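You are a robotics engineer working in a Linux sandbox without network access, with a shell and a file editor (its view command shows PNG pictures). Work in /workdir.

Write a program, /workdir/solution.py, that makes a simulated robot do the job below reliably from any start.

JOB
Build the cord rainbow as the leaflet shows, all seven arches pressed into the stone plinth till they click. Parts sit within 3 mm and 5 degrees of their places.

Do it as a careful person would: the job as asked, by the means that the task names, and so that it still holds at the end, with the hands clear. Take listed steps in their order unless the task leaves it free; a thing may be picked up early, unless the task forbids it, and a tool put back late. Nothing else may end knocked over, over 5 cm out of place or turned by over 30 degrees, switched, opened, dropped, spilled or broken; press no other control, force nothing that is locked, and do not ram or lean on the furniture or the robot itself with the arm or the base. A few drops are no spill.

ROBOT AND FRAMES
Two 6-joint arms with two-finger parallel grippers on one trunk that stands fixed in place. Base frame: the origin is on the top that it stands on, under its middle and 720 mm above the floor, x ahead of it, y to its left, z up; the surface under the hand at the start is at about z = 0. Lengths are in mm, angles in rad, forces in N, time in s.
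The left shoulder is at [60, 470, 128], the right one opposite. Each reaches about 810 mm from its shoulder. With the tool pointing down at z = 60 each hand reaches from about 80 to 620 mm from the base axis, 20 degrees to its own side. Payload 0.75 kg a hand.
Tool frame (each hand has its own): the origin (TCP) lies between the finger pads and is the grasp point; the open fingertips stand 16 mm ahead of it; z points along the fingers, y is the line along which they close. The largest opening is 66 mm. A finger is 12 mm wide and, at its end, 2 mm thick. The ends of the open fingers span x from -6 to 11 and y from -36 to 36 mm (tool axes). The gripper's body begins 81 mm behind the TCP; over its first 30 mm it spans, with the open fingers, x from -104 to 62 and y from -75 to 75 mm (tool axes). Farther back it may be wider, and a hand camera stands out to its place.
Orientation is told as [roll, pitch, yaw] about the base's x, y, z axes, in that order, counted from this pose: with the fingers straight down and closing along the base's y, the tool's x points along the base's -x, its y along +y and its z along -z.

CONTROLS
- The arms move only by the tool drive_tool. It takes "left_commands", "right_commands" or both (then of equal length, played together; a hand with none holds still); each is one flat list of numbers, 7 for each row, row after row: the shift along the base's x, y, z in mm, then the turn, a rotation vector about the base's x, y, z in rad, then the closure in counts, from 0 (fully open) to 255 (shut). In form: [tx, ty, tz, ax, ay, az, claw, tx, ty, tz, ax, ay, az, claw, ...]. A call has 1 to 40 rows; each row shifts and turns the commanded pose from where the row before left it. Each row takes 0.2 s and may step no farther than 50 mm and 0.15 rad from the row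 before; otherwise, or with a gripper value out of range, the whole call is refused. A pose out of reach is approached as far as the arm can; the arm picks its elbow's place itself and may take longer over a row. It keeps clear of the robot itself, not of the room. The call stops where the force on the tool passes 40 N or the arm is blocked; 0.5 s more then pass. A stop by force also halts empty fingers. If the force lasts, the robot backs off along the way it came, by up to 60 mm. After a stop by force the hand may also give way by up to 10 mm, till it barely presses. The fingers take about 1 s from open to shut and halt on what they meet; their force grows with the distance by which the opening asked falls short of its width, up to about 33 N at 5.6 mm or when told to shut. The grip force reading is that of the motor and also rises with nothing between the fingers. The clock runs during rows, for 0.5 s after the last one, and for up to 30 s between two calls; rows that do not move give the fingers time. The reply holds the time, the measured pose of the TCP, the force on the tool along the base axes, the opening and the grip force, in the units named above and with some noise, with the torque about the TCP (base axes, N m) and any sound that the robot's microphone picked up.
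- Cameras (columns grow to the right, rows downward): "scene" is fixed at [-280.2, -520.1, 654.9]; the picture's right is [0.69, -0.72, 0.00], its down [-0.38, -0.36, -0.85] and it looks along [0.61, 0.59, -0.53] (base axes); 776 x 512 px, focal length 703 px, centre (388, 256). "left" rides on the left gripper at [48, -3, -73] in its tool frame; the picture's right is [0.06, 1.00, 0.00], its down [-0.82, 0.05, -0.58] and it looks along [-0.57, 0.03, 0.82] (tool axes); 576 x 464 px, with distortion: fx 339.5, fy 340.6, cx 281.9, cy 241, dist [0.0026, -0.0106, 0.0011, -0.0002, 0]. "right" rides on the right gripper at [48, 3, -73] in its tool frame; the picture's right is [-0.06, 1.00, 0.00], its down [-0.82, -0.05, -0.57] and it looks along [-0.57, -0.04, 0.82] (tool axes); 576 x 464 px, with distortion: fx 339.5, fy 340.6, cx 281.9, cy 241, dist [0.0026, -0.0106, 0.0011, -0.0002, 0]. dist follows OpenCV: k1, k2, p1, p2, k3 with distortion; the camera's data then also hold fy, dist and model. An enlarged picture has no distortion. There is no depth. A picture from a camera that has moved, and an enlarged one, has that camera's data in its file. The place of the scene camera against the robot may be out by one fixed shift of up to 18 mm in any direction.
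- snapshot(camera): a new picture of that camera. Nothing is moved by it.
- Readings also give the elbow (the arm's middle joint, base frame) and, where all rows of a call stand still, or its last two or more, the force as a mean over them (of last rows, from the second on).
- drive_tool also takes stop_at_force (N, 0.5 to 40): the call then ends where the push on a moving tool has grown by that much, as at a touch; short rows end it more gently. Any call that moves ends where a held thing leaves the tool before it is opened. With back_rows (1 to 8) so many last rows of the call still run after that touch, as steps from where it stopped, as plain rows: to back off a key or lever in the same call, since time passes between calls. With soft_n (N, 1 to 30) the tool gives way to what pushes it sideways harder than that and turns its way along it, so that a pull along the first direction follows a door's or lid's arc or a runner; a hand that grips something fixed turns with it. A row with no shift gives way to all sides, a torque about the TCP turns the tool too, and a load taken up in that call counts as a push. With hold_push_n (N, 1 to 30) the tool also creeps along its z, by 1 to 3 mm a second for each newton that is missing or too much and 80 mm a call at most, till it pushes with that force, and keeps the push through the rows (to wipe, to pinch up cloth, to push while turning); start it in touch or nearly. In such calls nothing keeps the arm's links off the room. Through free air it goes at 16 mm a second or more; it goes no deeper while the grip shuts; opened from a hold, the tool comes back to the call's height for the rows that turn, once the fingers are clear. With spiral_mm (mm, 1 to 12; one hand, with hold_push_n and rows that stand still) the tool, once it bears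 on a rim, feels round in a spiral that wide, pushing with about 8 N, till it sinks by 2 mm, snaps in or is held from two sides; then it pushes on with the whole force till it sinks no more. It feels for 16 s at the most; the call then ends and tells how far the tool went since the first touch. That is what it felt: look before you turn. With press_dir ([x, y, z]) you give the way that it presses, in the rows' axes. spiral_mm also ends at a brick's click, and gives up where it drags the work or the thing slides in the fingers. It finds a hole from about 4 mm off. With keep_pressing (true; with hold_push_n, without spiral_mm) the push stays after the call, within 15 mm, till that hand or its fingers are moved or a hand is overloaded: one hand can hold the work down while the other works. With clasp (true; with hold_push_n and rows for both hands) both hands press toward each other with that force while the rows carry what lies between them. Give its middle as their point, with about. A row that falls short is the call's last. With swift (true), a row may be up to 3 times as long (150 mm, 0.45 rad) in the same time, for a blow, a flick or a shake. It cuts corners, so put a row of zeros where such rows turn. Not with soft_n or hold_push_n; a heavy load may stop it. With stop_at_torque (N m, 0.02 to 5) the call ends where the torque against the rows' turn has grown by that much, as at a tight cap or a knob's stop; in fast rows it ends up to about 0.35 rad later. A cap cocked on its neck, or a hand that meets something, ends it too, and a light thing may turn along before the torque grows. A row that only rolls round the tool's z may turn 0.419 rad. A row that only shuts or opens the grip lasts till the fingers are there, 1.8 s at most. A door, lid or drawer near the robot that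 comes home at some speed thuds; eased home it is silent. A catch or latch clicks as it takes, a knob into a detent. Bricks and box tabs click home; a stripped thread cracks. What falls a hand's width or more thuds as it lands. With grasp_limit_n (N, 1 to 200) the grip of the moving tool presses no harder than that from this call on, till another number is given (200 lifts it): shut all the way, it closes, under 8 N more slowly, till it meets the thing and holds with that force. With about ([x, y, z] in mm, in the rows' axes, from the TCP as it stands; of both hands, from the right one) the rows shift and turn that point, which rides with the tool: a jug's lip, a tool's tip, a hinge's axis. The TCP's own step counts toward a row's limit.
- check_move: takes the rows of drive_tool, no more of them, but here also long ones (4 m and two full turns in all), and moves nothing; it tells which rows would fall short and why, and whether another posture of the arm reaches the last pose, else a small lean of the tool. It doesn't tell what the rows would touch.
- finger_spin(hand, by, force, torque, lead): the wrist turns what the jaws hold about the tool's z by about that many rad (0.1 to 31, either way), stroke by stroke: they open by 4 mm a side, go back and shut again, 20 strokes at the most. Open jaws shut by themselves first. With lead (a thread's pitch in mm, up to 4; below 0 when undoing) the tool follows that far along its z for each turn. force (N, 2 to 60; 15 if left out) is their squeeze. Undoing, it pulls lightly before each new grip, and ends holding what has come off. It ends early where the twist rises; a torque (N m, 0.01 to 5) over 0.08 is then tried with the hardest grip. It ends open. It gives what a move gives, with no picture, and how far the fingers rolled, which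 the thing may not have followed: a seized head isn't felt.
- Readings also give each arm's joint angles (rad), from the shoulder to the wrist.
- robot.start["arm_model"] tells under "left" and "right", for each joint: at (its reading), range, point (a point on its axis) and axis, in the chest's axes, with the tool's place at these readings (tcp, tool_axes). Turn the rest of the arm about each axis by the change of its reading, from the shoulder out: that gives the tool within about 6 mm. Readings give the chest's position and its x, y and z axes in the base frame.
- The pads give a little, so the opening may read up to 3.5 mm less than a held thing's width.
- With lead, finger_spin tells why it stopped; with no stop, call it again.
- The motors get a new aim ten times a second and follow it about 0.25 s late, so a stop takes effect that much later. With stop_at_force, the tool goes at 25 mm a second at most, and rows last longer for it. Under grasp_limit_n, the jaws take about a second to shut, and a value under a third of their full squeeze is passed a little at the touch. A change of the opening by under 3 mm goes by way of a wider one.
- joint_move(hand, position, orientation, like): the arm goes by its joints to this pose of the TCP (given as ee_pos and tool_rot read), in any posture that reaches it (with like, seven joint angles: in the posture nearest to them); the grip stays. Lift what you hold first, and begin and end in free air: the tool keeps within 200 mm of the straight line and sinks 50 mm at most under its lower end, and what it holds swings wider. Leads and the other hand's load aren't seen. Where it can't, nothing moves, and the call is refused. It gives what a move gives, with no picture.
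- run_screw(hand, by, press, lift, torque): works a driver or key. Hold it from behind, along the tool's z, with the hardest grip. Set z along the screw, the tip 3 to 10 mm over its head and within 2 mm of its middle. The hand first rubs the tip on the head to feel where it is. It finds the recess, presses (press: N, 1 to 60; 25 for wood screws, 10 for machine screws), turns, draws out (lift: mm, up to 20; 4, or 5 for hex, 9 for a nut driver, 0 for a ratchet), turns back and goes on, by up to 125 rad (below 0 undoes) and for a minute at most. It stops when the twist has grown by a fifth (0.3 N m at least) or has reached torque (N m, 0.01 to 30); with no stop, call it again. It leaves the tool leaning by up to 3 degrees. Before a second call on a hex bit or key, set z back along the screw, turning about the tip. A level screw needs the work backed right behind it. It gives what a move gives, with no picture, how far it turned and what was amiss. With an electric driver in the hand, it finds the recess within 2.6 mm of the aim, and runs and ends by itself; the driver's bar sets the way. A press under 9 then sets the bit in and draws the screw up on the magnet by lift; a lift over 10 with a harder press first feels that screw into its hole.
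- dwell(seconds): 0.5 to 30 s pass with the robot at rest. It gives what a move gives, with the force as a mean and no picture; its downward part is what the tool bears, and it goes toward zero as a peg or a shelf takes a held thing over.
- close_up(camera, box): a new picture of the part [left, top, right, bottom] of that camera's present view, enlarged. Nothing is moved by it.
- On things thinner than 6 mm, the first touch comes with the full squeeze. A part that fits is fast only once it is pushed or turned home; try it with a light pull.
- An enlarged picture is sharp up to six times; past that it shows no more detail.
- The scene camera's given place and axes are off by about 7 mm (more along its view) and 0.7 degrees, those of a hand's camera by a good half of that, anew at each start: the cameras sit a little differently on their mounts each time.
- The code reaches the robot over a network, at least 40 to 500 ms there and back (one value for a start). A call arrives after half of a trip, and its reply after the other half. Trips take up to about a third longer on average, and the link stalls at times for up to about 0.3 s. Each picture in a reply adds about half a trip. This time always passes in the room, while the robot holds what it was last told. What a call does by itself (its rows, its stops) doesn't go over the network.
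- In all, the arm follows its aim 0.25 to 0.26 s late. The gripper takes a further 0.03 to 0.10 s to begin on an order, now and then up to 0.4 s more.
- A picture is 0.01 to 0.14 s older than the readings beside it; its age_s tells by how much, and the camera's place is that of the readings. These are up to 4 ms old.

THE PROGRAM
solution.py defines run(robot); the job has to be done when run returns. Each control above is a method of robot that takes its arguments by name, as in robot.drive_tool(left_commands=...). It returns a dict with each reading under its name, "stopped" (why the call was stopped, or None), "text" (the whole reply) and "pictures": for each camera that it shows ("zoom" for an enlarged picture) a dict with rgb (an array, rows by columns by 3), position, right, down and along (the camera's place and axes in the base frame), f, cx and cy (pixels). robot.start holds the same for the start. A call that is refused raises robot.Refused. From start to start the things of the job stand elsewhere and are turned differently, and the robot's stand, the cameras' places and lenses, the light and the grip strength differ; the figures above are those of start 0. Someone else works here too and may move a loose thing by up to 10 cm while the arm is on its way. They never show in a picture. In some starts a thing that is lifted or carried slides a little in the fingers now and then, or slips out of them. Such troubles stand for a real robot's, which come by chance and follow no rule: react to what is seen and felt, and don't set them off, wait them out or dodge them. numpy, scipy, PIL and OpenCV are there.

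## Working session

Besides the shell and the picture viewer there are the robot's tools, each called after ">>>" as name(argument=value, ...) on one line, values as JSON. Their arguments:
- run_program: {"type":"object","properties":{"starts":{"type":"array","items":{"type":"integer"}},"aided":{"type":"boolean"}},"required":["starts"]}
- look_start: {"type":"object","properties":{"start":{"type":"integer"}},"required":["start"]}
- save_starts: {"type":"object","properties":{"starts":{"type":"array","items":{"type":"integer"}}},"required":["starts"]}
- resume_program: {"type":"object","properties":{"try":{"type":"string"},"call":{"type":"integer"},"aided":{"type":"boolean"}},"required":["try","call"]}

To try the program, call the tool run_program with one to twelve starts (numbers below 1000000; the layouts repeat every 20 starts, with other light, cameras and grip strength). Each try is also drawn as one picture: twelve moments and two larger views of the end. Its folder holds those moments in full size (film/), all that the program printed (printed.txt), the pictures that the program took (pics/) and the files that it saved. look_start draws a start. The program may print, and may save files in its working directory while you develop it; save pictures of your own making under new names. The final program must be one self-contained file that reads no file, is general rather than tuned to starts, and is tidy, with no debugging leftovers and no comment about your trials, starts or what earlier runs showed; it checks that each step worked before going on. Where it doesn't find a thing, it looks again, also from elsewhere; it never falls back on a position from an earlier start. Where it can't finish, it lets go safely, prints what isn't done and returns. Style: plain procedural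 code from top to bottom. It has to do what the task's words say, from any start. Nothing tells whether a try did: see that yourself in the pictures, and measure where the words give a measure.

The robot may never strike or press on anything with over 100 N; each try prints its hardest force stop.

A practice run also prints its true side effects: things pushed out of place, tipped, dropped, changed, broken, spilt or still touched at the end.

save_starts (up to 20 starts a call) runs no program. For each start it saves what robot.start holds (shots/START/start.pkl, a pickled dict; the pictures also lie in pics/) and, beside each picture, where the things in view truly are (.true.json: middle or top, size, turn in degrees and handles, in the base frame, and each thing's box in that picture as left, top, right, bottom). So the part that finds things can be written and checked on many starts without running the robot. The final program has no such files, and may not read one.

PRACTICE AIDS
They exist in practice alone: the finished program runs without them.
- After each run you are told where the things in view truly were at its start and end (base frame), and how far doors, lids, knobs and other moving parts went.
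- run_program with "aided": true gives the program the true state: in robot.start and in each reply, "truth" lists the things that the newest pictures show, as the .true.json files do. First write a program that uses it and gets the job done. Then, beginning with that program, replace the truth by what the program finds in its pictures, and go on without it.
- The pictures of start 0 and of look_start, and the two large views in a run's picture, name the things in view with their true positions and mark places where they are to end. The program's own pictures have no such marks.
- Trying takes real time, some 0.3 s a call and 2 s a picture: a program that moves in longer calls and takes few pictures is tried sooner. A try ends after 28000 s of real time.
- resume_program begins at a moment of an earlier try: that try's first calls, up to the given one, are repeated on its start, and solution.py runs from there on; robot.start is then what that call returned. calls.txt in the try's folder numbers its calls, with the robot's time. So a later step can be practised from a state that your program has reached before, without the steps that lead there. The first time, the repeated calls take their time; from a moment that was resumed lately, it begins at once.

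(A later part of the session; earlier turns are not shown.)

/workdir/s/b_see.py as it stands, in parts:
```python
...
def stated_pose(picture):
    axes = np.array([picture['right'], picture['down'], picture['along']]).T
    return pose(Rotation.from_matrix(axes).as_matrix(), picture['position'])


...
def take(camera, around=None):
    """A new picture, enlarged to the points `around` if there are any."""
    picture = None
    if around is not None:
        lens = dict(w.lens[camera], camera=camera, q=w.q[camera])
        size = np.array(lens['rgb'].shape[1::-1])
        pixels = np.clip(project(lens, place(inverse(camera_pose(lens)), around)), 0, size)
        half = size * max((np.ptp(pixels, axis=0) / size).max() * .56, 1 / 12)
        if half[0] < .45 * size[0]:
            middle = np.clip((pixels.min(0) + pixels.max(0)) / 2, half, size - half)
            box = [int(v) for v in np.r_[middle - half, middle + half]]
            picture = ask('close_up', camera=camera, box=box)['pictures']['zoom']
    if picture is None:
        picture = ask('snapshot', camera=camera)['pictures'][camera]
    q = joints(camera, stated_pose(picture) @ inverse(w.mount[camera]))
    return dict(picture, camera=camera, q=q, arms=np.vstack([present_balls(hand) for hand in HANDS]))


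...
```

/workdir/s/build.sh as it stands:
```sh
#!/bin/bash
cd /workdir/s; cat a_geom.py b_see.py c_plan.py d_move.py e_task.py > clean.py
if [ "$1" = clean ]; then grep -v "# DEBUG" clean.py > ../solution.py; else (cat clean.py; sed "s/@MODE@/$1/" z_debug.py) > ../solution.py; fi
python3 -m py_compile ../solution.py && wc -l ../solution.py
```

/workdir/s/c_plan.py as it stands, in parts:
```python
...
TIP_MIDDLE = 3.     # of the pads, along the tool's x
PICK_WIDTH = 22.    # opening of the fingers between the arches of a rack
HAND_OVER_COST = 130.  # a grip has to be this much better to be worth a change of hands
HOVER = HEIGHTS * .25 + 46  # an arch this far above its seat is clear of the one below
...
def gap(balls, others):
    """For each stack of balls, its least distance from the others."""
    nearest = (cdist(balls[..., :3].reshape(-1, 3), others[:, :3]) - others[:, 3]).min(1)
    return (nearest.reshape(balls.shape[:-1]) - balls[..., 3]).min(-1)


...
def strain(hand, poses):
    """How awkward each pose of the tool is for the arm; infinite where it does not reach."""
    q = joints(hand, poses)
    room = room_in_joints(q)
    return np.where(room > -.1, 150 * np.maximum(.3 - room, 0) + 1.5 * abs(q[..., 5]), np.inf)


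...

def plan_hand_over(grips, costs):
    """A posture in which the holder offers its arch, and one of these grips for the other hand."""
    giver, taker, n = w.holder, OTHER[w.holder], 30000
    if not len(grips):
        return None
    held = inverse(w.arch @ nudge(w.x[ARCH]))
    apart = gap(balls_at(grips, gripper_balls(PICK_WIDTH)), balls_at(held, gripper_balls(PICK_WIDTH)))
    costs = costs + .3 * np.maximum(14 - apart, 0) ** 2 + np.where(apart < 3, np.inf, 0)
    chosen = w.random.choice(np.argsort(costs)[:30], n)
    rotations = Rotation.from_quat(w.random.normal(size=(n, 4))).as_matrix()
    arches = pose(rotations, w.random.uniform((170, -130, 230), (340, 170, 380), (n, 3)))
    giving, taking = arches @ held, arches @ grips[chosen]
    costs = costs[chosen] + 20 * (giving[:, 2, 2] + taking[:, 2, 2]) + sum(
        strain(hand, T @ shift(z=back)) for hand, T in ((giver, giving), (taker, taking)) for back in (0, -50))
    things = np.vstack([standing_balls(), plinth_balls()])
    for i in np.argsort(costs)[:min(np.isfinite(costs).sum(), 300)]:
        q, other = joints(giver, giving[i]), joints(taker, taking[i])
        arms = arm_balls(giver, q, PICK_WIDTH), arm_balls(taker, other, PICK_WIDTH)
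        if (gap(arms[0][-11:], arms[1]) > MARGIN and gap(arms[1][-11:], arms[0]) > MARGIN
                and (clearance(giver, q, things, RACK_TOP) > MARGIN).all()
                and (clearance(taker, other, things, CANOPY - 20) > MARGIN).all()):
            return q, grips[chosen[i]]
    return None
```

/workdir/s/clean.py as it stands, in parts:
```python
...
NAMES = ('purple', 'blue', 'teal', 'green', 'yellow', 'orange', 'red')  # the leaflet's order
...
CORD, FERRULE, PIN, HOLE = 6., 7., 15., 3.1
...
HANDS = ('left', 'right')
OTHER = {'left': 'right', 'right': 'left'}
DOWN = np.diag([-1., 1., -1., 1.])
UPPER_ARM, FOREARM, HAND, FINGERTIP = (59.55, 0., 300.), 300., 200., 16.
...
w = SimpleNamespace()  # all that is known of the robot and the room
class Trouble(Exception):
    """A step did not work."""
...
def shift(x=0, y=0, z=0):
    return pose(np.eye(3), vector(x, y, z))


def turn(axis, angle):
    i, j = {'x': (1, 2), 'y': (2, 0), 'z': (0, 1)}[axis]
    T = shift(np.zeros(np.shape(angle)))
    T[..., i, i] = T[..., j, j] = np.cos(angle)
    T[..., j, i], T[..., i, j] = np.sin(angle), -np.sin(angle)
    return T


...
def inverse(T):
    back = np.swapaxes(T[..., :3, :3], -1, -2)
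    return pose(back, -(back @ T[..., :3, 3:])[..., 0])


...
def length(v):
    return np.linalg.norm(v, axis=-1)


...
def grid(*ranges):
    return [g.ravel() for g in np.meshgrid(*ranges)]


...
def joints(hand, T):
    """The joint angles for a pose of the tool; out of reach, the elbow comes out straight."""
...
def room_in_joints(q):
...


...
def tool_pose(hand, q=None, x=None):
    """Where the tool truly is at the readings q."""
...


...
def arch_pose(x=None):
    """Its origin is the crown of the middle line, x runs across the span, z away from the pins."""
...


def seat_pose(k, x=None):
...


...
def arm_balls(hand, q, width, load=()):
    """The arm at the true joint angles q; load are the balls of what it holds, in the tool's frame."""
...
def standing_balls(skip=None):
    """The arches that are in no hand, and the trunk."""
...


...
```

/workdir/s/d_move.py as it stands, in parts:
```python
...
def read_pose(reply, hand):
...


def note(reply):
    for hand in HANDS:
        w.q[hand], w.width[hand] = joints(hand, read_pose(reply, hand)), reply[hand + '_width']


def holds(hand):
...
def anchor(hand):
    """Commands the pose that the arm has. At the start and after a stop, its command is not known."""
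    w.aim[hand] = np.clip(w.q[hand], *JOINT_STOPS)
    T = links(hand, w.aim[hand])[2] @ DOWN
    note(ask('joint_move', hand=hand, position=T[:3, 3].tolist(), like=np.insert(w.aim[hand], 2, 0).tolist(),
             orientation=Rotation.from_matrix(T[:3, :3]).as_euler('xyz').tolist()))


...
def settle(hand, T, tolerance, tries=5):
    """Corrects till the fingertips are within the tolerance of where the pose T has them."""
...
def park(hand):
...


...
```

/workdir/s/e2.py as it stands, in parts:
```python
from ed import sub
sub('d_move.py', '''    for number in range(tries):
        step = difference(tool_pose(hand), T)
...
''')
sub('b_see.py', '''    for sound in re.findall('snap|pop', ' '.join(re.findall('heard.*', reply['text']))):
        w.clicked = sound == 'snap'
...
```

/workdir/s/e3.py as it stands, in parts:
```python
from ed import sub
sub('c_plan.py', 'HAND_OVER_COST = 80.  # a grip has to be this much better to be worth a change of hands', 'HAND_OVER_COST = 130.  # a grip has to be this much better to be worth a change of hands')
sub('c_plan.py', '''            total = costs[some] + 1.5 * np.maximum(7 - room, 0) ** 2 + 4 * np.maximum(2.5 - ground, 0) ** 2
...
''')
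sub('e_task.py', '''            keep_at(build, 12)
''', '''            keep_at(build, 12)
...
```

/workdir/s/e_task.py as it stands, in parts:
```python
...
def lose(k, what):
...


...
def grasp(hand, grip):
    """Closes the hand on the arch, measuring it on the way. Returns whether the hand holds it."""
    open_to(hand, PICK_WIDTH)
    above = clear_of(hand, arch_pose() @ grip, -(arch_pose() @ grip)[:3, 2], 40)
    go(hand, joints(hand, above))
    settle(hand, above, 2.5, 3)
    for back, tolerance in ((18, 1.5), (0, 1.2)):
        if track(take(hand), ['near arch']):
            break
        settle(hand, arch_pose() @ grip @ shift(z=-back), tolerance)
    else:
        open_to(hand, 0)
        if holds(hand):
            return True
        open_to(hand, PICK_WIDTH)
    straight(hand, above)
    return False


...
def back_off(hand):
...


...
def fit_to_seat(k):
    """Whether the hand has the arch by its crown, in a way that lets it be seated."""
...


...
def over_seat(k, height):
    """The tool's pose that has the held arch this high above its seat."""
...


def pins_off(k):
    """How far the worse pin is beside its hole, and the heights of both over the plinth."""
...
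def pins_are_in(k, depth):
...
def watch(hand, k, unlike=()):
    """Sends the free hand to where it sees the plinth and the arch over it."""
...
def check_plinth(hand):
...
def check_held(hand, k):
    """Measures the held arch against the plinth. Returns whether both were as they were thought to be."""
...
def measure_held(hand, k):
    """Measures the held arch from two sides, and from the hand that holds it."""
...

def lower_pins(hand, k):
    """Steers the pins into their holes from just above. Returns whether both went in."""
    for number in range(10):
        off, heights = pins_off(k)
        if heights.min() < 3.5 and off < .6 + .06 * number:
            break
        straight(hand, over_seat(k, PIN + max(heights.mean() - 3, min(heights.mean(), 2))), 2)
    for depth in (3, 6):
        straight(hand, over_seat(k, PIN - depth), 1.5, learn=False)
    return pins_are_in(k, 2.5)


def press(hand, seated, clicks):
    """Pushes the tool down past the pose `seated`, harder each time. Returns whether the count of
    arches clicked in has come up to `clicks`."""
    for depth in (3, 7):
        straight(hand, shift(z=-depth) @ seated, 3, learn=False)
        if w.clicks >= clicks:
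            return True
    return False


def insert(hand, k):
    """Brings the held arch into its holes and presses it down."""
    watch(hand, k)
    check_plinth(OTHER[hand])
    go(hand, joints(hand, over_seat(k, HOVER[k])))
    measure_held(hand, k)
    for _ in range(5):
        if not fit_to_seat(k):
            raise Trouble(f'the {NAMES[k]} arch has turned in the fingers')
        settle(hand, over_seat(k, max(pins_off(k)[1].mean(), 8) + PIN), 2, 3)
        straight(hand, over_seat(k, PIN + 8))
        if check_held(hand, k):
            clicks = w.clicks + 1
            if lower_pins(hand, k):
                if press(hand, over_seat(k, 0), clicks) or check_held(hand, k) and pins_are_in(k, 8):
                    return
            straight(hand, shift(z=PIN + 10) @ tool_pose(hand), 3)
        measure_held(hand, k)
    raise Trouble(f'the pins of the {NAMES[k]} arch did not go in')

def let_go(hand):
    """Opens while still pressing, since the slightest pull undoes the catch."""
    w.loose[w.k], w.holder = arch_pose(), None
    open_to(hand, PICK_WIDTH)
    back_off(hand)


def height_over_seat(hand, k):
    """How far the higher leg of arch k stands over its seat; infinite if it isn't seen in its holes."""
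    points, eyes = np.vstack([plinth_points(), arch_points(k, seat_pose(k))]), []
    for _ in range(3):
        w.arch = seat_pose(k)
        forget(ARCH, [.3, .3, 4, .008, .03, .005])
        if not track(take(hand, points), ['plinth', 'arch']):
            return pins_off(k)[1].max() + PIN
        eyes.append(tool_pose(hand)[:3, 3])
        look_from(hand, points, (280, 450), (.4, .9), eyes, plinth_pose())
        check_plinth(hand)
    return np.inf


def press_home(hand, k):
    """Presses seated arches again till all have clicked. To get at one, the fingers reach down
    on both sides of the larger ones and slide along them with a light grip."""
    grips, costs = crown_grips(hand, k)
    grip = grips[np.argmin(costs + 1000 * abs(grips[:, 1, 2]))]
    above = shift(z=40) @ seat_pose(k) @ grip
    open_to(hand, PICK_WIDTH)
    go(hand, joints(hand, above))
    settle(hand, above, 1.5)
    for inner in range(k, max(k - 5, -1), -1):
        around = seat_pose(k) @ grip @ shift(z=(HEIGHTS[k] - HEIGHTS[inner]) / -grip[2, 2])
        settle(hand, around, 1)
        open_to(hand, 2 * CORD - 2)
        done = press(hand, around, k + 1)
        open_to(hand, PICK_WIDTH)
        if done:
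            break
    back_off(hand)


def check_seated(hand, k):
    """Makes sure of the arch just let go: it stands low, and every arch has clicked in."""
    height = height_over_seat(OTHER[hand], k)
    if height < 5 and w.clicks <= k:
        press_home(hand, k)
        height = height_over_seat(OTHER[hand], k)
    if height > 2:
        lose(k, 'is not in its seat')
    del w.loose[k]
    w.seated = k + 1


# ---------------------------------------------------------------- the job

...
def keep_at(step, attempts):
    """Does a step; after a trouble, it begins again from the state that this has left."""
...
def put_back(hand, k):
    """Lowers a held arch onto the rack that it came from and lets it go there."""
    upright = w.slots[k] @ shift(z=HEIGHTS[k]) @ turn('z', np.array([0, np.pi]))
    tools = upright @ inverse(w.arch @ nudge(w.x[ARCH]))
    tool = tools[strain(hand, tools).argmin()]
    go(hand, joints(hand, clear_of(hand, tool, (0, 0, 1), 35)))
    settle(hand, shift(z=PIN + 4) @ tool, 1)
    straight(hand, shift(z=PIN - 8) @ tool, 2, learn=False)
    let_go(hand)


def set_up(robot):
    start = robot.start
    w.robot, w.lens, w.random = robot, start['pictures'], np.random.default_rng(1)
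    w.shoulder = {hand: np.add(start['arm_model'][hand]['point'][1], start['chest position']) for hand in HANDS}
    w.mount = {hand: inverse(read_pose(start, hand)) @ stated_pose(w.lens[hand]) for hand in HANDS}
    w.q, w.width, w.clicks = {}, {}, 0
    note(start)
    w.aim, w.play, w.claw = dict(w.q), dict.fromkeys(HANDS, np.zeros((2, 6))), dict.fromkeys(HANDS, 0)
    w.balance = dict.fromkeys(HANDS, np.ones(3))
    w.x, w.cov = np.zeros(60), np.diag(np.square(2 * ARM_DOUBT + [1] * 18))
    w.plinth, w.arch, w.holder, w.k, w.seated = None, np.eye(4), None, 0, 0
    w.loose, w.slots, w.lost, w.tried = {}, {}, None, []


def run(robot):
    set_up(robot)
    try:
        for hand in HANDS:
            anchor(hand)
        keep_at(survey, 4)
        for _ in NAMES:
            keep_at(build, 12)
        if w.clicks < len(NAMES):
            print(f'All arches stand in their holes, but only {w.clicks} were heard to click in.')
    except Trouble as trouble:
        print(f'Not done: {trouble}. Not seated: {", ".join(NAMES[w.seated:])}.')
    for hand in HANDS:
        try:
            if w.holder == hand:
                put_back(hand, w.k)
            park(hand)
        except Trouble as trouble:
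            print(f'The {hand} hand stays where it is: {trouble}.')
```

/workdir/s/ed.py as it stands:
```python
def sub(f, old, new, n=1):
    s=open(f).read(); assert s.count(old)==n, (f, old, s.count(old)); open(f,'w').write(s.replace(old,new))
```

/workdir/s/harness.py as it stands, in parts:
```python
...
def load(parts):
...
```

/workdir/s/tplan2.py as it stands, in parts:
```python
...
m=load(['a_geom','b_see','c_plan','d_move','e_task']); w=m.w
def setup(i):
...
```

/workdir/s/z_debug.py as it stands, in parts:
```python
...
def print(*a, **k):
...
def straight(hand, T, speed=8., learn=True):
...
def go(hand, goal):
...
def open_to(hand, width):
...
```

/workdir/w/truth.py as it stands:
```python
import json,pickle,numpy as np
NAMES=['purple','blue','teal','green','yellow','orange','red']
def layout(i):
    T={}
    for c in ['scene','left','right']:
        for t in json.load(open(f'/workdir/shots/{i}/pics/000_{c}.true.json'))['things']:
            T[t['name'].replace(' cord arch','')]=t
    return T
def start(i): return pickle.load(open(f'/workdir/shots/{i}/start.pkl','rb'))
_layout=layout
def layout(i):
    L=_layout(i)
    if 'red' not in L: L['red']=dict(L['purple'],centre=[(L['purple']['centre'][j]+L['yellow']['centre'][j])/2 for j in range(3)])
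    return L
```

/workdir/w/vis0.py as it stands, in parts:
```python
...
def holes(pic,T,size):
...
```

```bash
cd /workdir/s; mkdir -p v4pre; cp [a-e]_*.py z_debug.py v4pre/; cat > e4.py <<'E'
from ed import sub
# readings
sub('d_move.py', """        w.q[hand], w.width[hand] = joints(hand, read_pose(reply, hand)), reply[hand + '_width']
""", """        w.q[hand], w.width[hand] = joints(hand, read_pose(reply, hand)), reply[hand + '_width']
        w.force[hand], w.posture[hand] = length(reply[hand + '_ft_force']), reply[hand + '_joint angles']
""")
sub('d_move.py', "like=np.insert(w.aim[hand], 2, 0).tolist(),", "like=list(w.posture[hand]),")
sub('e_task.py', "w.q, w.width, w.clicks = {}, {}, 0", "w.q, w.width, w.force, w.posture, w.clicks = {}, {}, {}, {}, 0")
sub('b_see.py', """    q = joints(camera, stated_pose(picture) @ inverse(w.mount[camera]))
    return dict(picture, camera=camera, q=q,""", """    w.q[camera] = joints(camera, stated_pose(picture) @ inverse(w.mount[camera]))
    return dict(picture, camera=camera, q=w.q[camera],""")

s=open('e_task.py').read()
a=s.index('def lower_pins'); b=s.index('def height_over_seat')
s=s[:a]+'''def lower_pins(hand, k):
    """Steers the pins into their holes from just above. Returns whether both went in."""
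    for number in range(10):
        off, heights = pins_off(k)
        if heights.min() < 3.5 and off < .6 + .06 * number:
            break
        straight(hand, over_seat(k, PIN + max(heights.mean() - 3, min(heights.mean(), 2))), 2)
    for depth in (3, 5, 7):
        straight(hand, over_seat(k, PIN - depth), 1.5, learn=False)
        off, heights = pins_off(k)
        if off > 2.5 or heights.max() < -2.5 or heights.max() > 1.5 and w.force[hand] > FIRM / 2:
            break
    return pins_are_in(k, 2.5)


def press(hand, seated, clicks):
    """Pushes the tool down past the pose `seated`, harder each time, till the count of arches
    clicked in has come up to `clicks`. Returns whether it has."""
    aside = np.zeros(2)
    for depth in (3, 7, 12, 17):
        straight(hand, shift(*aside, -depth) @ seated, 3, learn=False)
        drift = tool_pose(hand)[:3, 3] - seated[:3, 3]
        if w.clicks >= clicks or drift[2] < -3 or w.force[hand] > FIRM:
            break
        aside -= drift[:2] / 2
    return w.clicks >= clicks


def insert(hand, k):
    """Brings the held arch into its holes and presses it down."""
    watch(hand, k)
    check_plinth(OTHER[hand])
    go(hand, joints(hand, over_seat(k, HOVER[k])))
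    measure_held(hand, k)
    for _ in range(5):
        if not fit_to_seat(k):
            raise Trouble(f'the {NAMES[k]} arch has turned in the fingers')
        settle(hand, over_seat(k, max(pins_off(k)[1].mean(), 8) + PIN), 2, 3)
        straight(hand, over_seat(k, PIN + 8))
        if check_held(hand, k):
            clicks = w.clicks + 1
            if lower_pins(hand, k):
                if press(hand, over_seat(k, 0), clicks) or check_held(hand, k) and pins_are_in(k, 8):
                    return
            straight(hand, over_seat(k, PIN + 10), 3)
        measure_held(hand, k)
    raise Trouble(f'the pins of the {NAMES[k]} arch did not go in')


def let_go(hand, width):
    """Opens while still pressing, since the slightest pull undoes the catch."""
    w.loose[w.k], w.holder = arch_pose(), None
    open_to(hand, width)
    back_off(hand)


'''+s[b:]
a=s.index('def press_home'); b=s.index('def check_seated')
s=s[:a]+'''def press_home(k):
    """Presses the seated arches again till all have clicked. To get at one, the fingers reach down
    on both sides of the larger ones and slide along them with a light grip."""
    hand, tools = plan_pressing(k)
    above = shift(z=40) @ tools[0]
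    park(OTHER[hand])
    open_to(hand, CLEAR_WIDTH)
    go(hand, joints(hand, above))
    settle(hand, above, 1.5)
    for tool in [*tools, *tools[-2::-1]] * 2:
        if w.clicks <= k:
            settle(hand, shift(z=1) @ tool, 1)
            open_to(hand, 2 * CORD - 2)
            press(hand, tool, k + 1)
            open_to(hand, CLEAR_WIDTH)
    back_off(hand)


'''+s[b:]
open('e_task.py','w').write(s)
sub('e_task.py', """    height = height_over_seat(OTHER[hand], k)
    if height < 5 and w.clicks <= k:
        press_home(hand, k)
        height = height_over_seat(OTHER[hand], k)
    if height > 2:
        lose(k, 'is not in its seat')
""", """    if height_over_seat(OTHER[hand], k) > (2 if w.clicks > k else 5):
        lose(k, 'is not in its seat')
""")
sub('e_task.py', "Makes sure of the arch just let go: it stands low, and every arch has clicked in.", "Makes sure that the arch just let go stands low in its holes.")
sub('e_task.py', """    let_go(hand)
    check_seated(hand, k)
""", """    let_go(hand, CLEAR_WIDTH)
    check_seated(hand, k)
""")
sub('e_task.py', """2, learn=False)
    let_go(hand)
""", """2, learn=False)
    let_go(hand, PICK_WIDTH)
""")
sub('c_plan.py', """HAND_OVER_COST""", """CLEAR_WIDTH = 38.   # and on both sides of the seated ones
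FIRM = 24.          # no push is made harder once it has this force
HAND_OVER_COST""")
E
python3 e4.py; grep -n "joint angles" /workdir/runs/019_start54/calls.txt | head -2; python3 - <<'E'
import pickle,glob
s=pickle.load(open(glob.glob('/workdir/shots/0/start.pkl')[0],'rb'))
print([k for k in s]); print(s['left_joint angles'], type(s['left_joint angles']), type(s['left_ft_force']))
E
```

```text
['stopped', 'text', 'time', 'left_ee_pos', 'left_tool_rot', 'left_ft_force', 'left_wrist_torque', 'left_width', 'left_gripper_force', 'left_joint angles', 'left_elbow', 'right_ee_pos', 'right_tool_rot', 'right_ft_force', 'right_wrist_torque', 'right_width', 'right_gripper_force', 'right_joint angles', 'right_elbow', 'chest position', 'chest axes', 'pictures', 'arm_model']
[0.002, -0.061, 0.0, 1.492, -0.002, 1.721, 0.002] <class 'list'> <class 'list'>
```

```bash
cd /workdir/runs; grep -h "TEXT" 01[6-9]*/log.txt | sed -e 's/^ *[0-9.]* #[0-9]* //' -e 's/[0-9.]\+/N/g' | sort | uniq -c | sort -rn | head -20; grep -h "END" 01[6-9]*/printed.txt; grep -n -E "FORCED POP|TEXT|press_home|PRINT" 019_start54/log.txt | head -60
```

```text
    230 TEXT heard: snap
     42 TEXT heard: pop
     10 TEXT heard: pop, pop
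      7 TEXT heard: thud
      3 TEXT heard: pop, snap
      2 TEXT right hand out of reach, approached as far as the arm can: row N (row N: the arm is stretched; short by N mm and N rad)
      2 TEXT heard: snap, snap
      2 TEXT heard: snap, pop
      1 TEXT stopped in row N (right hand): the held thing left the tool; the commanded pose is now the measured one
      1 TEXT stopped in row N (left hand): the held thing left the tool; the commanded pose is now the measured one
      1 TEXT left hand out of reach, approached as far as the arm can: row N (row N: the arm is stretched; short by N mm and N rad)
END t=60 calls=24 cpu=1 seated=0
END t=592 calls=328 cpu=32 seated=7
END t=637 calls=320 cpu=29 seated=7
END t=775 calls=447 cpu=40 seated=7
END t=550 calls=329 cpu=31 seated=7
END t=62 calls=28 cpu=1 seated=0
END t=522 calls=293 cpu=27 seated=7
END t=566 calls=318 cpu=29 seated=7
END t=645 calls=302 cpu=27 seated=7
END t=658 calls=342 cpu=28 seated=7
END t=593 calls=331 cpu=28 seated=7
END t=566 calls=319 cpu=28 seated=7
END t=529 calls=286 cpu=26 seated=7
END t=552 calls=305 cpu=28 seated=7
END t=478 calls=281 cpu=27 seated=7
END t=588 calls=324 cpu=29 seated=7
END t=611 calls=321 cpu=31 seated=7
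END t=665 calls=339 cpu=31 seated=7
END t=925 calls=441 cpu=47 seated=7
END t=982 calls=502 cpu=49 seated=7
END t=919 calls=408 cpu=42 seated=7
END t=935 calls=414 cpu=44 seated=7
END t=845 calls=443 cpu=40 seated=7
END t=802 calls=408 cpu=41 seated=7
END t=1146 calls=573 cpu=39 seated=7 clicks=4
END t=1068 calls=575 cpu=44 seated=7 clicks=4
END t=694 calls=356 cpu=30 seated=7 clicks=7
END t=658 calls=327 cpu=28 seated=7 clicks=7
105: 156.3 #67 TEXT heard: snap
164: 224.1 #102 TEXT heard: snap
173: 228.6 #105 FORCED POP 1
187: 262.3 #119 TEXT heard: pop, pop
192: 266.4 #121 PRINT popped 2
240: 328.7 #150 TEXT heard: snap
249: 333.2 #153 > press_home left 2
264: 358.4 #167 TEXT heard: snap
275: 370.6 #175 TEXT heard: pop, snap
334: 442.8 #210 TEXT heard: snap
343: 447.3 #213 > press_home right 3
355: 472.9 #225 TEXT heard: pop
358: 474.7 #226 TEXT heard: snap
367: 487.0 #234 TEXT heard: pop
378: 501.5 #243 TEXT heard: pop
383: 505.2 #245 TEXT heard: snap
392: 516.2 #252 TEXT heard: pop
395: 518.0 #253 TEXT heard: snap
475: 613.7 #302 TEXT heard: snap
484: 618.2 #305 > press_home left 4
494: 635.7 #315 TEXT heard: pop
497: 637.1 #316 TEXT heard: snap
505: 646.4 #322 TEXT heard: snap
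514: 659.0 #330 TEXT heard: snap
524: 665.5 #334 FORCED POP 4
535: 690.1 #345 TEXT heard: pop
538: 693.1 #347 TEXT heard: pop
543: 697.8 #349 PRINT popped 1
593: 760.8 #380 TEXT heard: snap
602: 765.0 #383 > press_home right 5
614: 790.2 #395 TEXT heard: pop
617: 792.1 #396 TEXT heard: snap
626: 804.9 #404 TEXT heard: pop, pop
629: 806.7 #405 TEXT heard: snap
638: 819.3 #413 TEXT heard: pop
641: 821.2 #414 TEXT heard: snap
650: 834.0 #422 TEXT heard: pop, pop
656: 837.7 #424 TEXT heard: snap, snap
665: 848.4 #431 TEXT heard: pop
668: 850.3 #432 TEXT heard: snap
678: 857.7 #436 PRINT faked rack 6 by 90
686: 876.4 #441 PRINT Going on after a trouble: the red arch is not where it was.
722: 925.1 #461 PRINT faked plinth 6 by 91
753: 964.1 #480 TEXT heard: snap
763: 968.5 #483 > press_home left 6
764: 968.5 #483 PRINT Going on after a trouble: no free way for the left hand.
815:1035.8 #515 TEXT heard: snap
824:1040.3 #518 > press_home right 6
836:1065.0 #530 TEXT heard: pop
839:1066.8 #531 TEXT heard: snap
848:1079.6 #539 TEXT heard: pop
859:1094.4 #548 TEXT heard: pop
862:1096.2 #549 TEXT heard: snap
871:1109.0 #557 TEXT heard: pop
874:1110.8 #558 TEXT heard: snap
883:1123.6 #566 TEXT heard: pop
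886:1125.5 #567 TEXT heard: snap
895:1132.7 #571 PRINT All arches stand in their holes, but only 4 were heard to click in.
```

```bash
cd /workdir/s; cat > e5.py <<'E'
from ed import sub
sub('c_plan.py', '''def plan_hand_over(''', '''def plan_pressing():
    """The hand that best reaches down on both sides of the seated arches, and its pose at each
    crown, from the top as far as the fingers are long."""
    pitch, flip = grid(np.radians(np.arange(-30, 31, 5)), (0, np.pi))
    grips = turn('y', pitch) @ DOWN @ turn('z', flip) @ shift(-TIP_MIDDLE, 0, 7.5 - FINGERTIP)
    tools = np.array([seat_pose(k) @ grips for k in range(w.seated)[:-6:-1]])
    costs = np.array([strain(hand, np.vstack([shift(z=40) @ tools[:1], tools])).max(0) for hand in HANDS])
    side, best = np.unravel_index(np.argmin(costs + 100 * pitch ** 2), costs.shape)
    return (HANDS[side], tools[:, best]) if np.isfinite(costs[side, best]) else (None, None)


def plan_hand_over(''')
s=open('e_task.py').read()
a=s.index('def press_home'); b=s.index('def check_seated'); c=s.index('# ---------------------------------------------------------------- the job')
s=s[:a]+s[b:c]+'''def press_home():
    """If a click is missing, presses the seated arches again. To get at one, the fingers reach down
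    on both sides of the larger ones and slide along them with a light grip."""
    hand, tools = plan_pressing()
    if w.clicks >= w.seated or hand is None:
        return
    above = shift(z=40) @ tools[0]
    park(OTHER[hand])
    open_to(hand, CLEAR_WIDTH)
    go(hand, joints(hand, above))
    settle(hand, above, 1.5)
    for tool in 2 * [*tools, *tools[-2::-1]]:
        if w.clicks < w.seated:
            settle(hand, tool, 1)
            open_to(hand, 2 * CORD - 2)
            press(hand, tool, w.seated)
            open_to(hand, CLEAR_WIDTH)
    straight(hand, above)
    back_off(hand)


'''+s[c:]
open('e_task.py','w').write(s)
sub('e_task.py', """            keep_at(build, 12)
""", """            keep_at(build, 12)
            keep_at(press_home, 3)
""")
sub('e_task.py', """            open_to(hand, PICK_WIDTH)
            back_off(hand)
""", """            open_to(hand, max(w.width[hand], PICK_WIDTH))
            back_off(hand)
""")
E
python3 e5.py; cat tplan2.py | head -50; cat harness.py
```

```text
from harness import *
import truth,time
m=load(['a_geom','b_see','c_plan','d_move','e_task']); w=m.w
def setup(i):
    S=truth.start(i); L=truth.layout(i); m.set_up(types.SimpleNamespace(start=S))
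    p=L['stone plinth']; w.plinth=m.shift(*p['centre'][:2],34)@m.turn('z',np.radians(p['yaw']))
    for k,n in enumerate(m.NAMES):
        w.slots[k]=m.shift(*L[n]['centre'][:2],22)@m.turn('z',np.radians(L[n]['yaw'])); w.loose[k]=w.slots[k]@m.shift(z=m.HEIGHTS[k])
    for h in m.HANDS: w.q[h]=m.joints(h,m.shift(250,.92*w.shoulder[h][1],330)@m.DOWN)
if __name__=='__main__':
  mode=sys.argv[1]; rng=np.random.default_rng(0)
  for i in map(int,sys.argv[2:]):
    setup(i); out=[]; t0=time.time()
    for k in range(7):
        w.k=w.seated=k
        if mode=='up':
            c,h,g=m.plan_grasp(k,w.loose[k],{h:m.crown_grips(h,k) for h in m.HANDS})
            out.append(f'{h and h[0]}{c:.0f}')
        else:
            for _ in range(200):
                s=rng.uniform(); c=w.slots[k][:3,3]*s+(1-s)*w.plinth[:3,3]+rng.normal(0,50,3)
                T=m.shift(c[0],c[1],6.2)@m.turn('z',rng.uniform(0,7))@m.turn('x',np.pi/2)@m.shift(z=m.HEIGHTS[k]/2)
                b=m.balls_at(T,m.arch_balls(k))
                if m.over_ground(b)>0 and b[:,0].max()<450 and b[:,0].min()>70: break
            else: out.append('skip'); del w.loose[k]; continue
            w.loose[k]=T; s=''
            try:
                h,g=m.choose_grasp(k,m.HANDS); s=h[0]
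                q0=dict(w.q); w.q[h]=m.joints(h,T@g); w.arch=T; m.take_hold(h,k); del w.loose[k]
                s+=f'^{m.way_out(h,k)[2]:.1f}'
                for _ in range(3):
                    if m.fit_to_seat(k): break
                    tk=m.OTHER[w.holder]; 
                    q,g=m.plan_hand_over(*m.crown_grips(tk,k)) or m.plan_hand_over(*m.side_grips(k)); w.q[w.holder]=q; w.q[tk]=q0[tk]; w.width[w.holder]=11
                    v=m.plan_view(tk,m.arch_points(k,m.arch_pose()),(200,340),(-.2,1.3)); w.q[tk]=v; w.width[tk]=22
                    above=m.clear_of(tk,m.arch_pose()@g,-(m.arch_pose()@g)[:3,2],40); n=len(m.plan_route(tk,m.joints(tk,above)))
                    w.q[tk]=m.joints(tk,m.arch_pose()@g); gv=w.holder; m.take_hold(tk,k); s+=f'>{tk[0]}{n}'
                    w.q[gv]=m.joints(gv,m.tool_pose(gv)@m.shift(z=-50)); m.plan_route(gv,q0[gv]); w.q[gv]=q0[gv]
                    m.plan_route(tk,m.joints(tk,m.over_seat(k,m.HOVER[k])))
                s+=' ok' if m.fit_to_seat(k) else ' UNFIT'
            except m.Trouble as e: s+=f' [{e}] {T[:2,3].round()}'
            w.holder=None; out.append(s); w.width=dict.fromkeys(m.HANDS,66)
            for h in m.HANDS: w.q[h]=m.joints(h,m.shift(250,.92*w.shoulder[h][1],330)@m.DOWN)
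        w.loose.pop(k,None)
    print(i,' | '.join(out),f'{time.time()-t0:.0f}s',flush=True)
import sys,pickle,numpy as np,types
sys.path.insert(0,'/workdir/w')
np.set_printoptions(precision=2,suppress=True,linewidth=200)
def load(parts):
    m=types.ModuleType('sol'); exec(compile(''.join(open(f'/workdir/s/{p}.py').read() for p in parts),'sol','exec'),m.__dict__); return m
def init(m,S):
    w=m.w
    w.lens=S['pictures']; w.shoulder={h:np.array(S['arm_model'][h]['point'][1])+S['chest position'] for h in m.HANDS}
    rp=lambda r,h: m.pose(m.Rotation.from_euler('xyz',r[h+'_tool_rot']).as_matrix(),r[h+'_ee_pos'])@m.DOWN
    m.rp=rp
    w.mount={h:m.inverse(rp(S,h))@m.stated_pose(S['pictures'][h]) for h in m.HANDS}
    w.q={h:m.joints(h,rp(S,h)) for h in m.HANDS}; w.width={h:66 for h in m.HANDS}
    w.random=np.random.default_rng(0); w.x=np.zeros(60); w.cov=np.diag(np.square(m.ARM_DOUBT*2+[1]*18))
    w.plinth=None; w.holder=None; w.loose={}; w.seated=0; w.k=0; w.arch=np.eye(4)
def setpic(m,pic,cam,r):
    for h in m.HANDS: m.w.q[h]=m.joints(h,m.rp(r,h)); m.w.width[h]=r[h+'_width']
    pic=dict(pic,camera=cam)
    if cam!='scene': pic['q']=m.joints(cam,m.stated_pose(pic)@m.inverse(m.w.mount[cam]))
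    return pic
def overlay(m,pic,name=None,s=1):
    import cv2
    marks,x,sur=m.w.last_fit; im=cv2.resize(np.ascontiguousarray(pic['rgb'][...,::-1]),None,fx=s,fy=s)
    for k in marks:
        T=m.nudge(x[m.SHAKE])@m.inverse(m.camera_pose(pic,x))@k.part.pose(x)
        for p in m.project(pic,m.place(T,k.part.points)): cv2.circle(im,(int((p[0]+.5)*s),int((p[1]+.5)*s)),1,(0,0,0),-1)
        e=m.misses(pic,k,x[None])[0]
        for p,d in zip(m.project(pic,m.place(T,k.points)),e): cv2.circle(im,(int((p[0]+.5)*s),int((p[1]+.5)*s)),1,(255,255,255) if abs(d)<.2+2*k.part.noise+.7*k.pixel else (255,0,255),-1)
    if name: cv2.imwrite(name,im)
    return im
def report(m,pic):
    marks,x,sur=m.w.last_fit
    return ' '.join(f"{k.part.name}:{k.close}/{len(k.points)}/{k.free} rms{np.median(abs(m.misses(pic,k,x[None])[0])) if len(k.points) else -1:.2f}" for k in marks)+f' sur{sur:.0f}'
```

```bash
cd /workdir/s; cat > tpress.py <<'E'
from tplan2 import *
for i in range(20):
    setup(i); out=[]
    for k in range(7):
        w.seated=k+1; w.loose.pop(k); w.k=k
        h,tools=m.plan_pressing()
        if h is None: out.append('NONE'); continue
        q=m.joints(h,np.vstack([m.shift(z=40)@tools[:1],tools]))
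        room=m.gap(m.arm_balls(h,q,m.CLEAR_WIDTH),m.standing_balls()).min()
        out.append(f'{h[0]} p{np.degrees(np.arccos(-tools[0,2,2])):.0f} r{m.room_in_joints(q).min():.2f} g{room:.0f}')
    print(i,w.plinth[:2,3].round(),' | '.join(out))
E
python3 tpress.py
```

```text
0 [223.  -3.] r p0 r0.57 g13 | r p0 r0.57 g13 | r p0 r0.54 g13 | r p0 r0.49 g13 | r p0 r0.44 g13 | r p0 r0.39 g13 | r p0 r0.33 g13
1 [226.  35.] r p0 r0.38 g13 | r p0 r0.33 g13 | l p0 r0.61 g13 | l p0 r0.56 g13 | l p0 r0.52 g13 | l p0 r0.47 g13 | l p0 r0.42 g13
2 [226.  29.] l p0 r0.65 g13 | l p0 r0.64 g13 | l p0 r0.59 g13 | l p0 r0.55 g13 | l p0 r0.50 g13 | l p0 r0.45 g13 | l p0 r0.40 g13
3 [233.  10.] l p0 r0.58 g13 | l p0 r0.58 g13 | l p0 r0.54 g13 | l p0 r0.49 g13 | l p0 r0.44 g13 | l p0 r0.39 g13 | l p0 r0.34 g13
4 [324.  58.] l p0 r0.59 g13 | l p0 r0.59 g13 | l p0 r0.55 g13 | l p0 r0.51 g13 | l p0 r0.46 g13 | l p0 r0.41 g13 | l p0 r0.35 g13
5 [199.  -7.] l p0 r0.56 g13 | l p0 r0.56 g13 | l p0 r0.53 g13 | l p0 r0.48 g13 | l p0 r0.43 g13 | l p0 r0.38 g13 | l p0 r0.32 g13
6 [190.  89.] l p0 r0.80 g13 | l p0 r0.75 g13 | l p0 r0.71 g13 | l p0 r0.66 g13 | l p0 r0.62 g13 | l p0 r0.57 g13 | l p0 r0.53 g13
7 [218.  67.] l p0 r0.75 g13 | l p0 r0.71 g13 | l p0 r0.66 g13 | l p0 r0.62 g13 | l p0 r0.57 g13 | l p0 r0.53 g13 | l p0 r0.48 g13
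8 [264. 157.] l p0 r0.83 g13 | l p0 r0.78 g13 | l p0 r0.74 g13 | l p0 r0.69 g13 | l p0 r0.65 g13 | l p0 r0.60 g13 | l p0 r0.56 g13
9 [269. 106.] l p0 r0.77 g13 | l p0 r0.73 g13 | l p0 r0.69 g13 | l p0 r0.64 g13 | l p0 r0.60 g13 | l p0 r0.55 g13 | l p0 r0.50 g13
10 [328. 199.] l p0 r0.82 g13 | l p0 r0.78 g13 | l p0 r0.73 g13 | l p0 r0.69 g13 | l p0 r0.64 g13 | l p0 r0.60 g13 | l p0 r0.55 g13
11 [216. 251.] l p0 r0.66 g13 | l p0 r0.66 g13 | l p0 r0.66 g13 | l p0 r0.66 g13 | l p0 r0.66 g13 | l p0 r0.63 g13 | l p0 r0.58 g13
12 [206. 191.] l p0 r0.80 g13 | l p0 r0.80 g13 | l p0 r0.77 g13 | l p0 r0.73 g13 | l p0 r0.68 g13 | l p0 r0.63 g13 | l p0 r0.58 g13
13 [255.  83.] l p0 r0.75 g13 | l p0 r0.71 g13 | l p0 r0.67 g13 | l p0 r0.62 g13 | l p0 r0.58 g13 | l p0 r0.53 g13 | l p0 r0.48 g13
14 [232. -38.] r p0 r0.67 g13 | r p0 r0.65 g13 | r p0 r0.60 g13 | r p0 r0.56 g13 | r p0 r0.51 g13 | r p0 r0.47 g13 | r p0 r0.42 g13
15 [427.   6.] r p20 r0.37 g13 | r p20 r0.32 g13 | r p20 r0.26 g13 | r p25 r0.38 g13 | r p25 r0.32 g13 | r p25 r0.25 g13 | r p30 r0.37 g11
16 [342. 219.] l p0 r0.82 g13 | l p0 r0.78 g13 | l p0 r0.73 g13 | l p0 r0.69 g13 | l p0 r0.64 g13 | l p0 r0.60 g13 | l p0 r0.55 g13
17 [241. -68.] r p0 r0.74 g13 | r p0 r0.70 g13 | r p0 r0.65 g13 | r p0 r0.61 g13 | r p0 r0.56 g13 | r p0 r0.52 g13 | r p0 r0.47 g13
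18 [295. -11.] r p0 r0.48 g13 | r p0 r0.45 g13 | r p0 r0.40 g13 | r p0 r0.34 g13 | r p5 r0.44 g13 | r p5 r0.38 g13 | r p5 r0.31 g13
19 [247.  77.] l p0 r0.75 g13 | l p0 r0.70 g13 | l p0 r0.66 g13 | l p0 r0.62 g13 | l p0 r0.57 g13 | l p0 r0.52 g13 | l p0 r0.48 g13
```

```bash
cd /workdir/s; ./build.sh pop
```

```text
1760 ../solution.py
```

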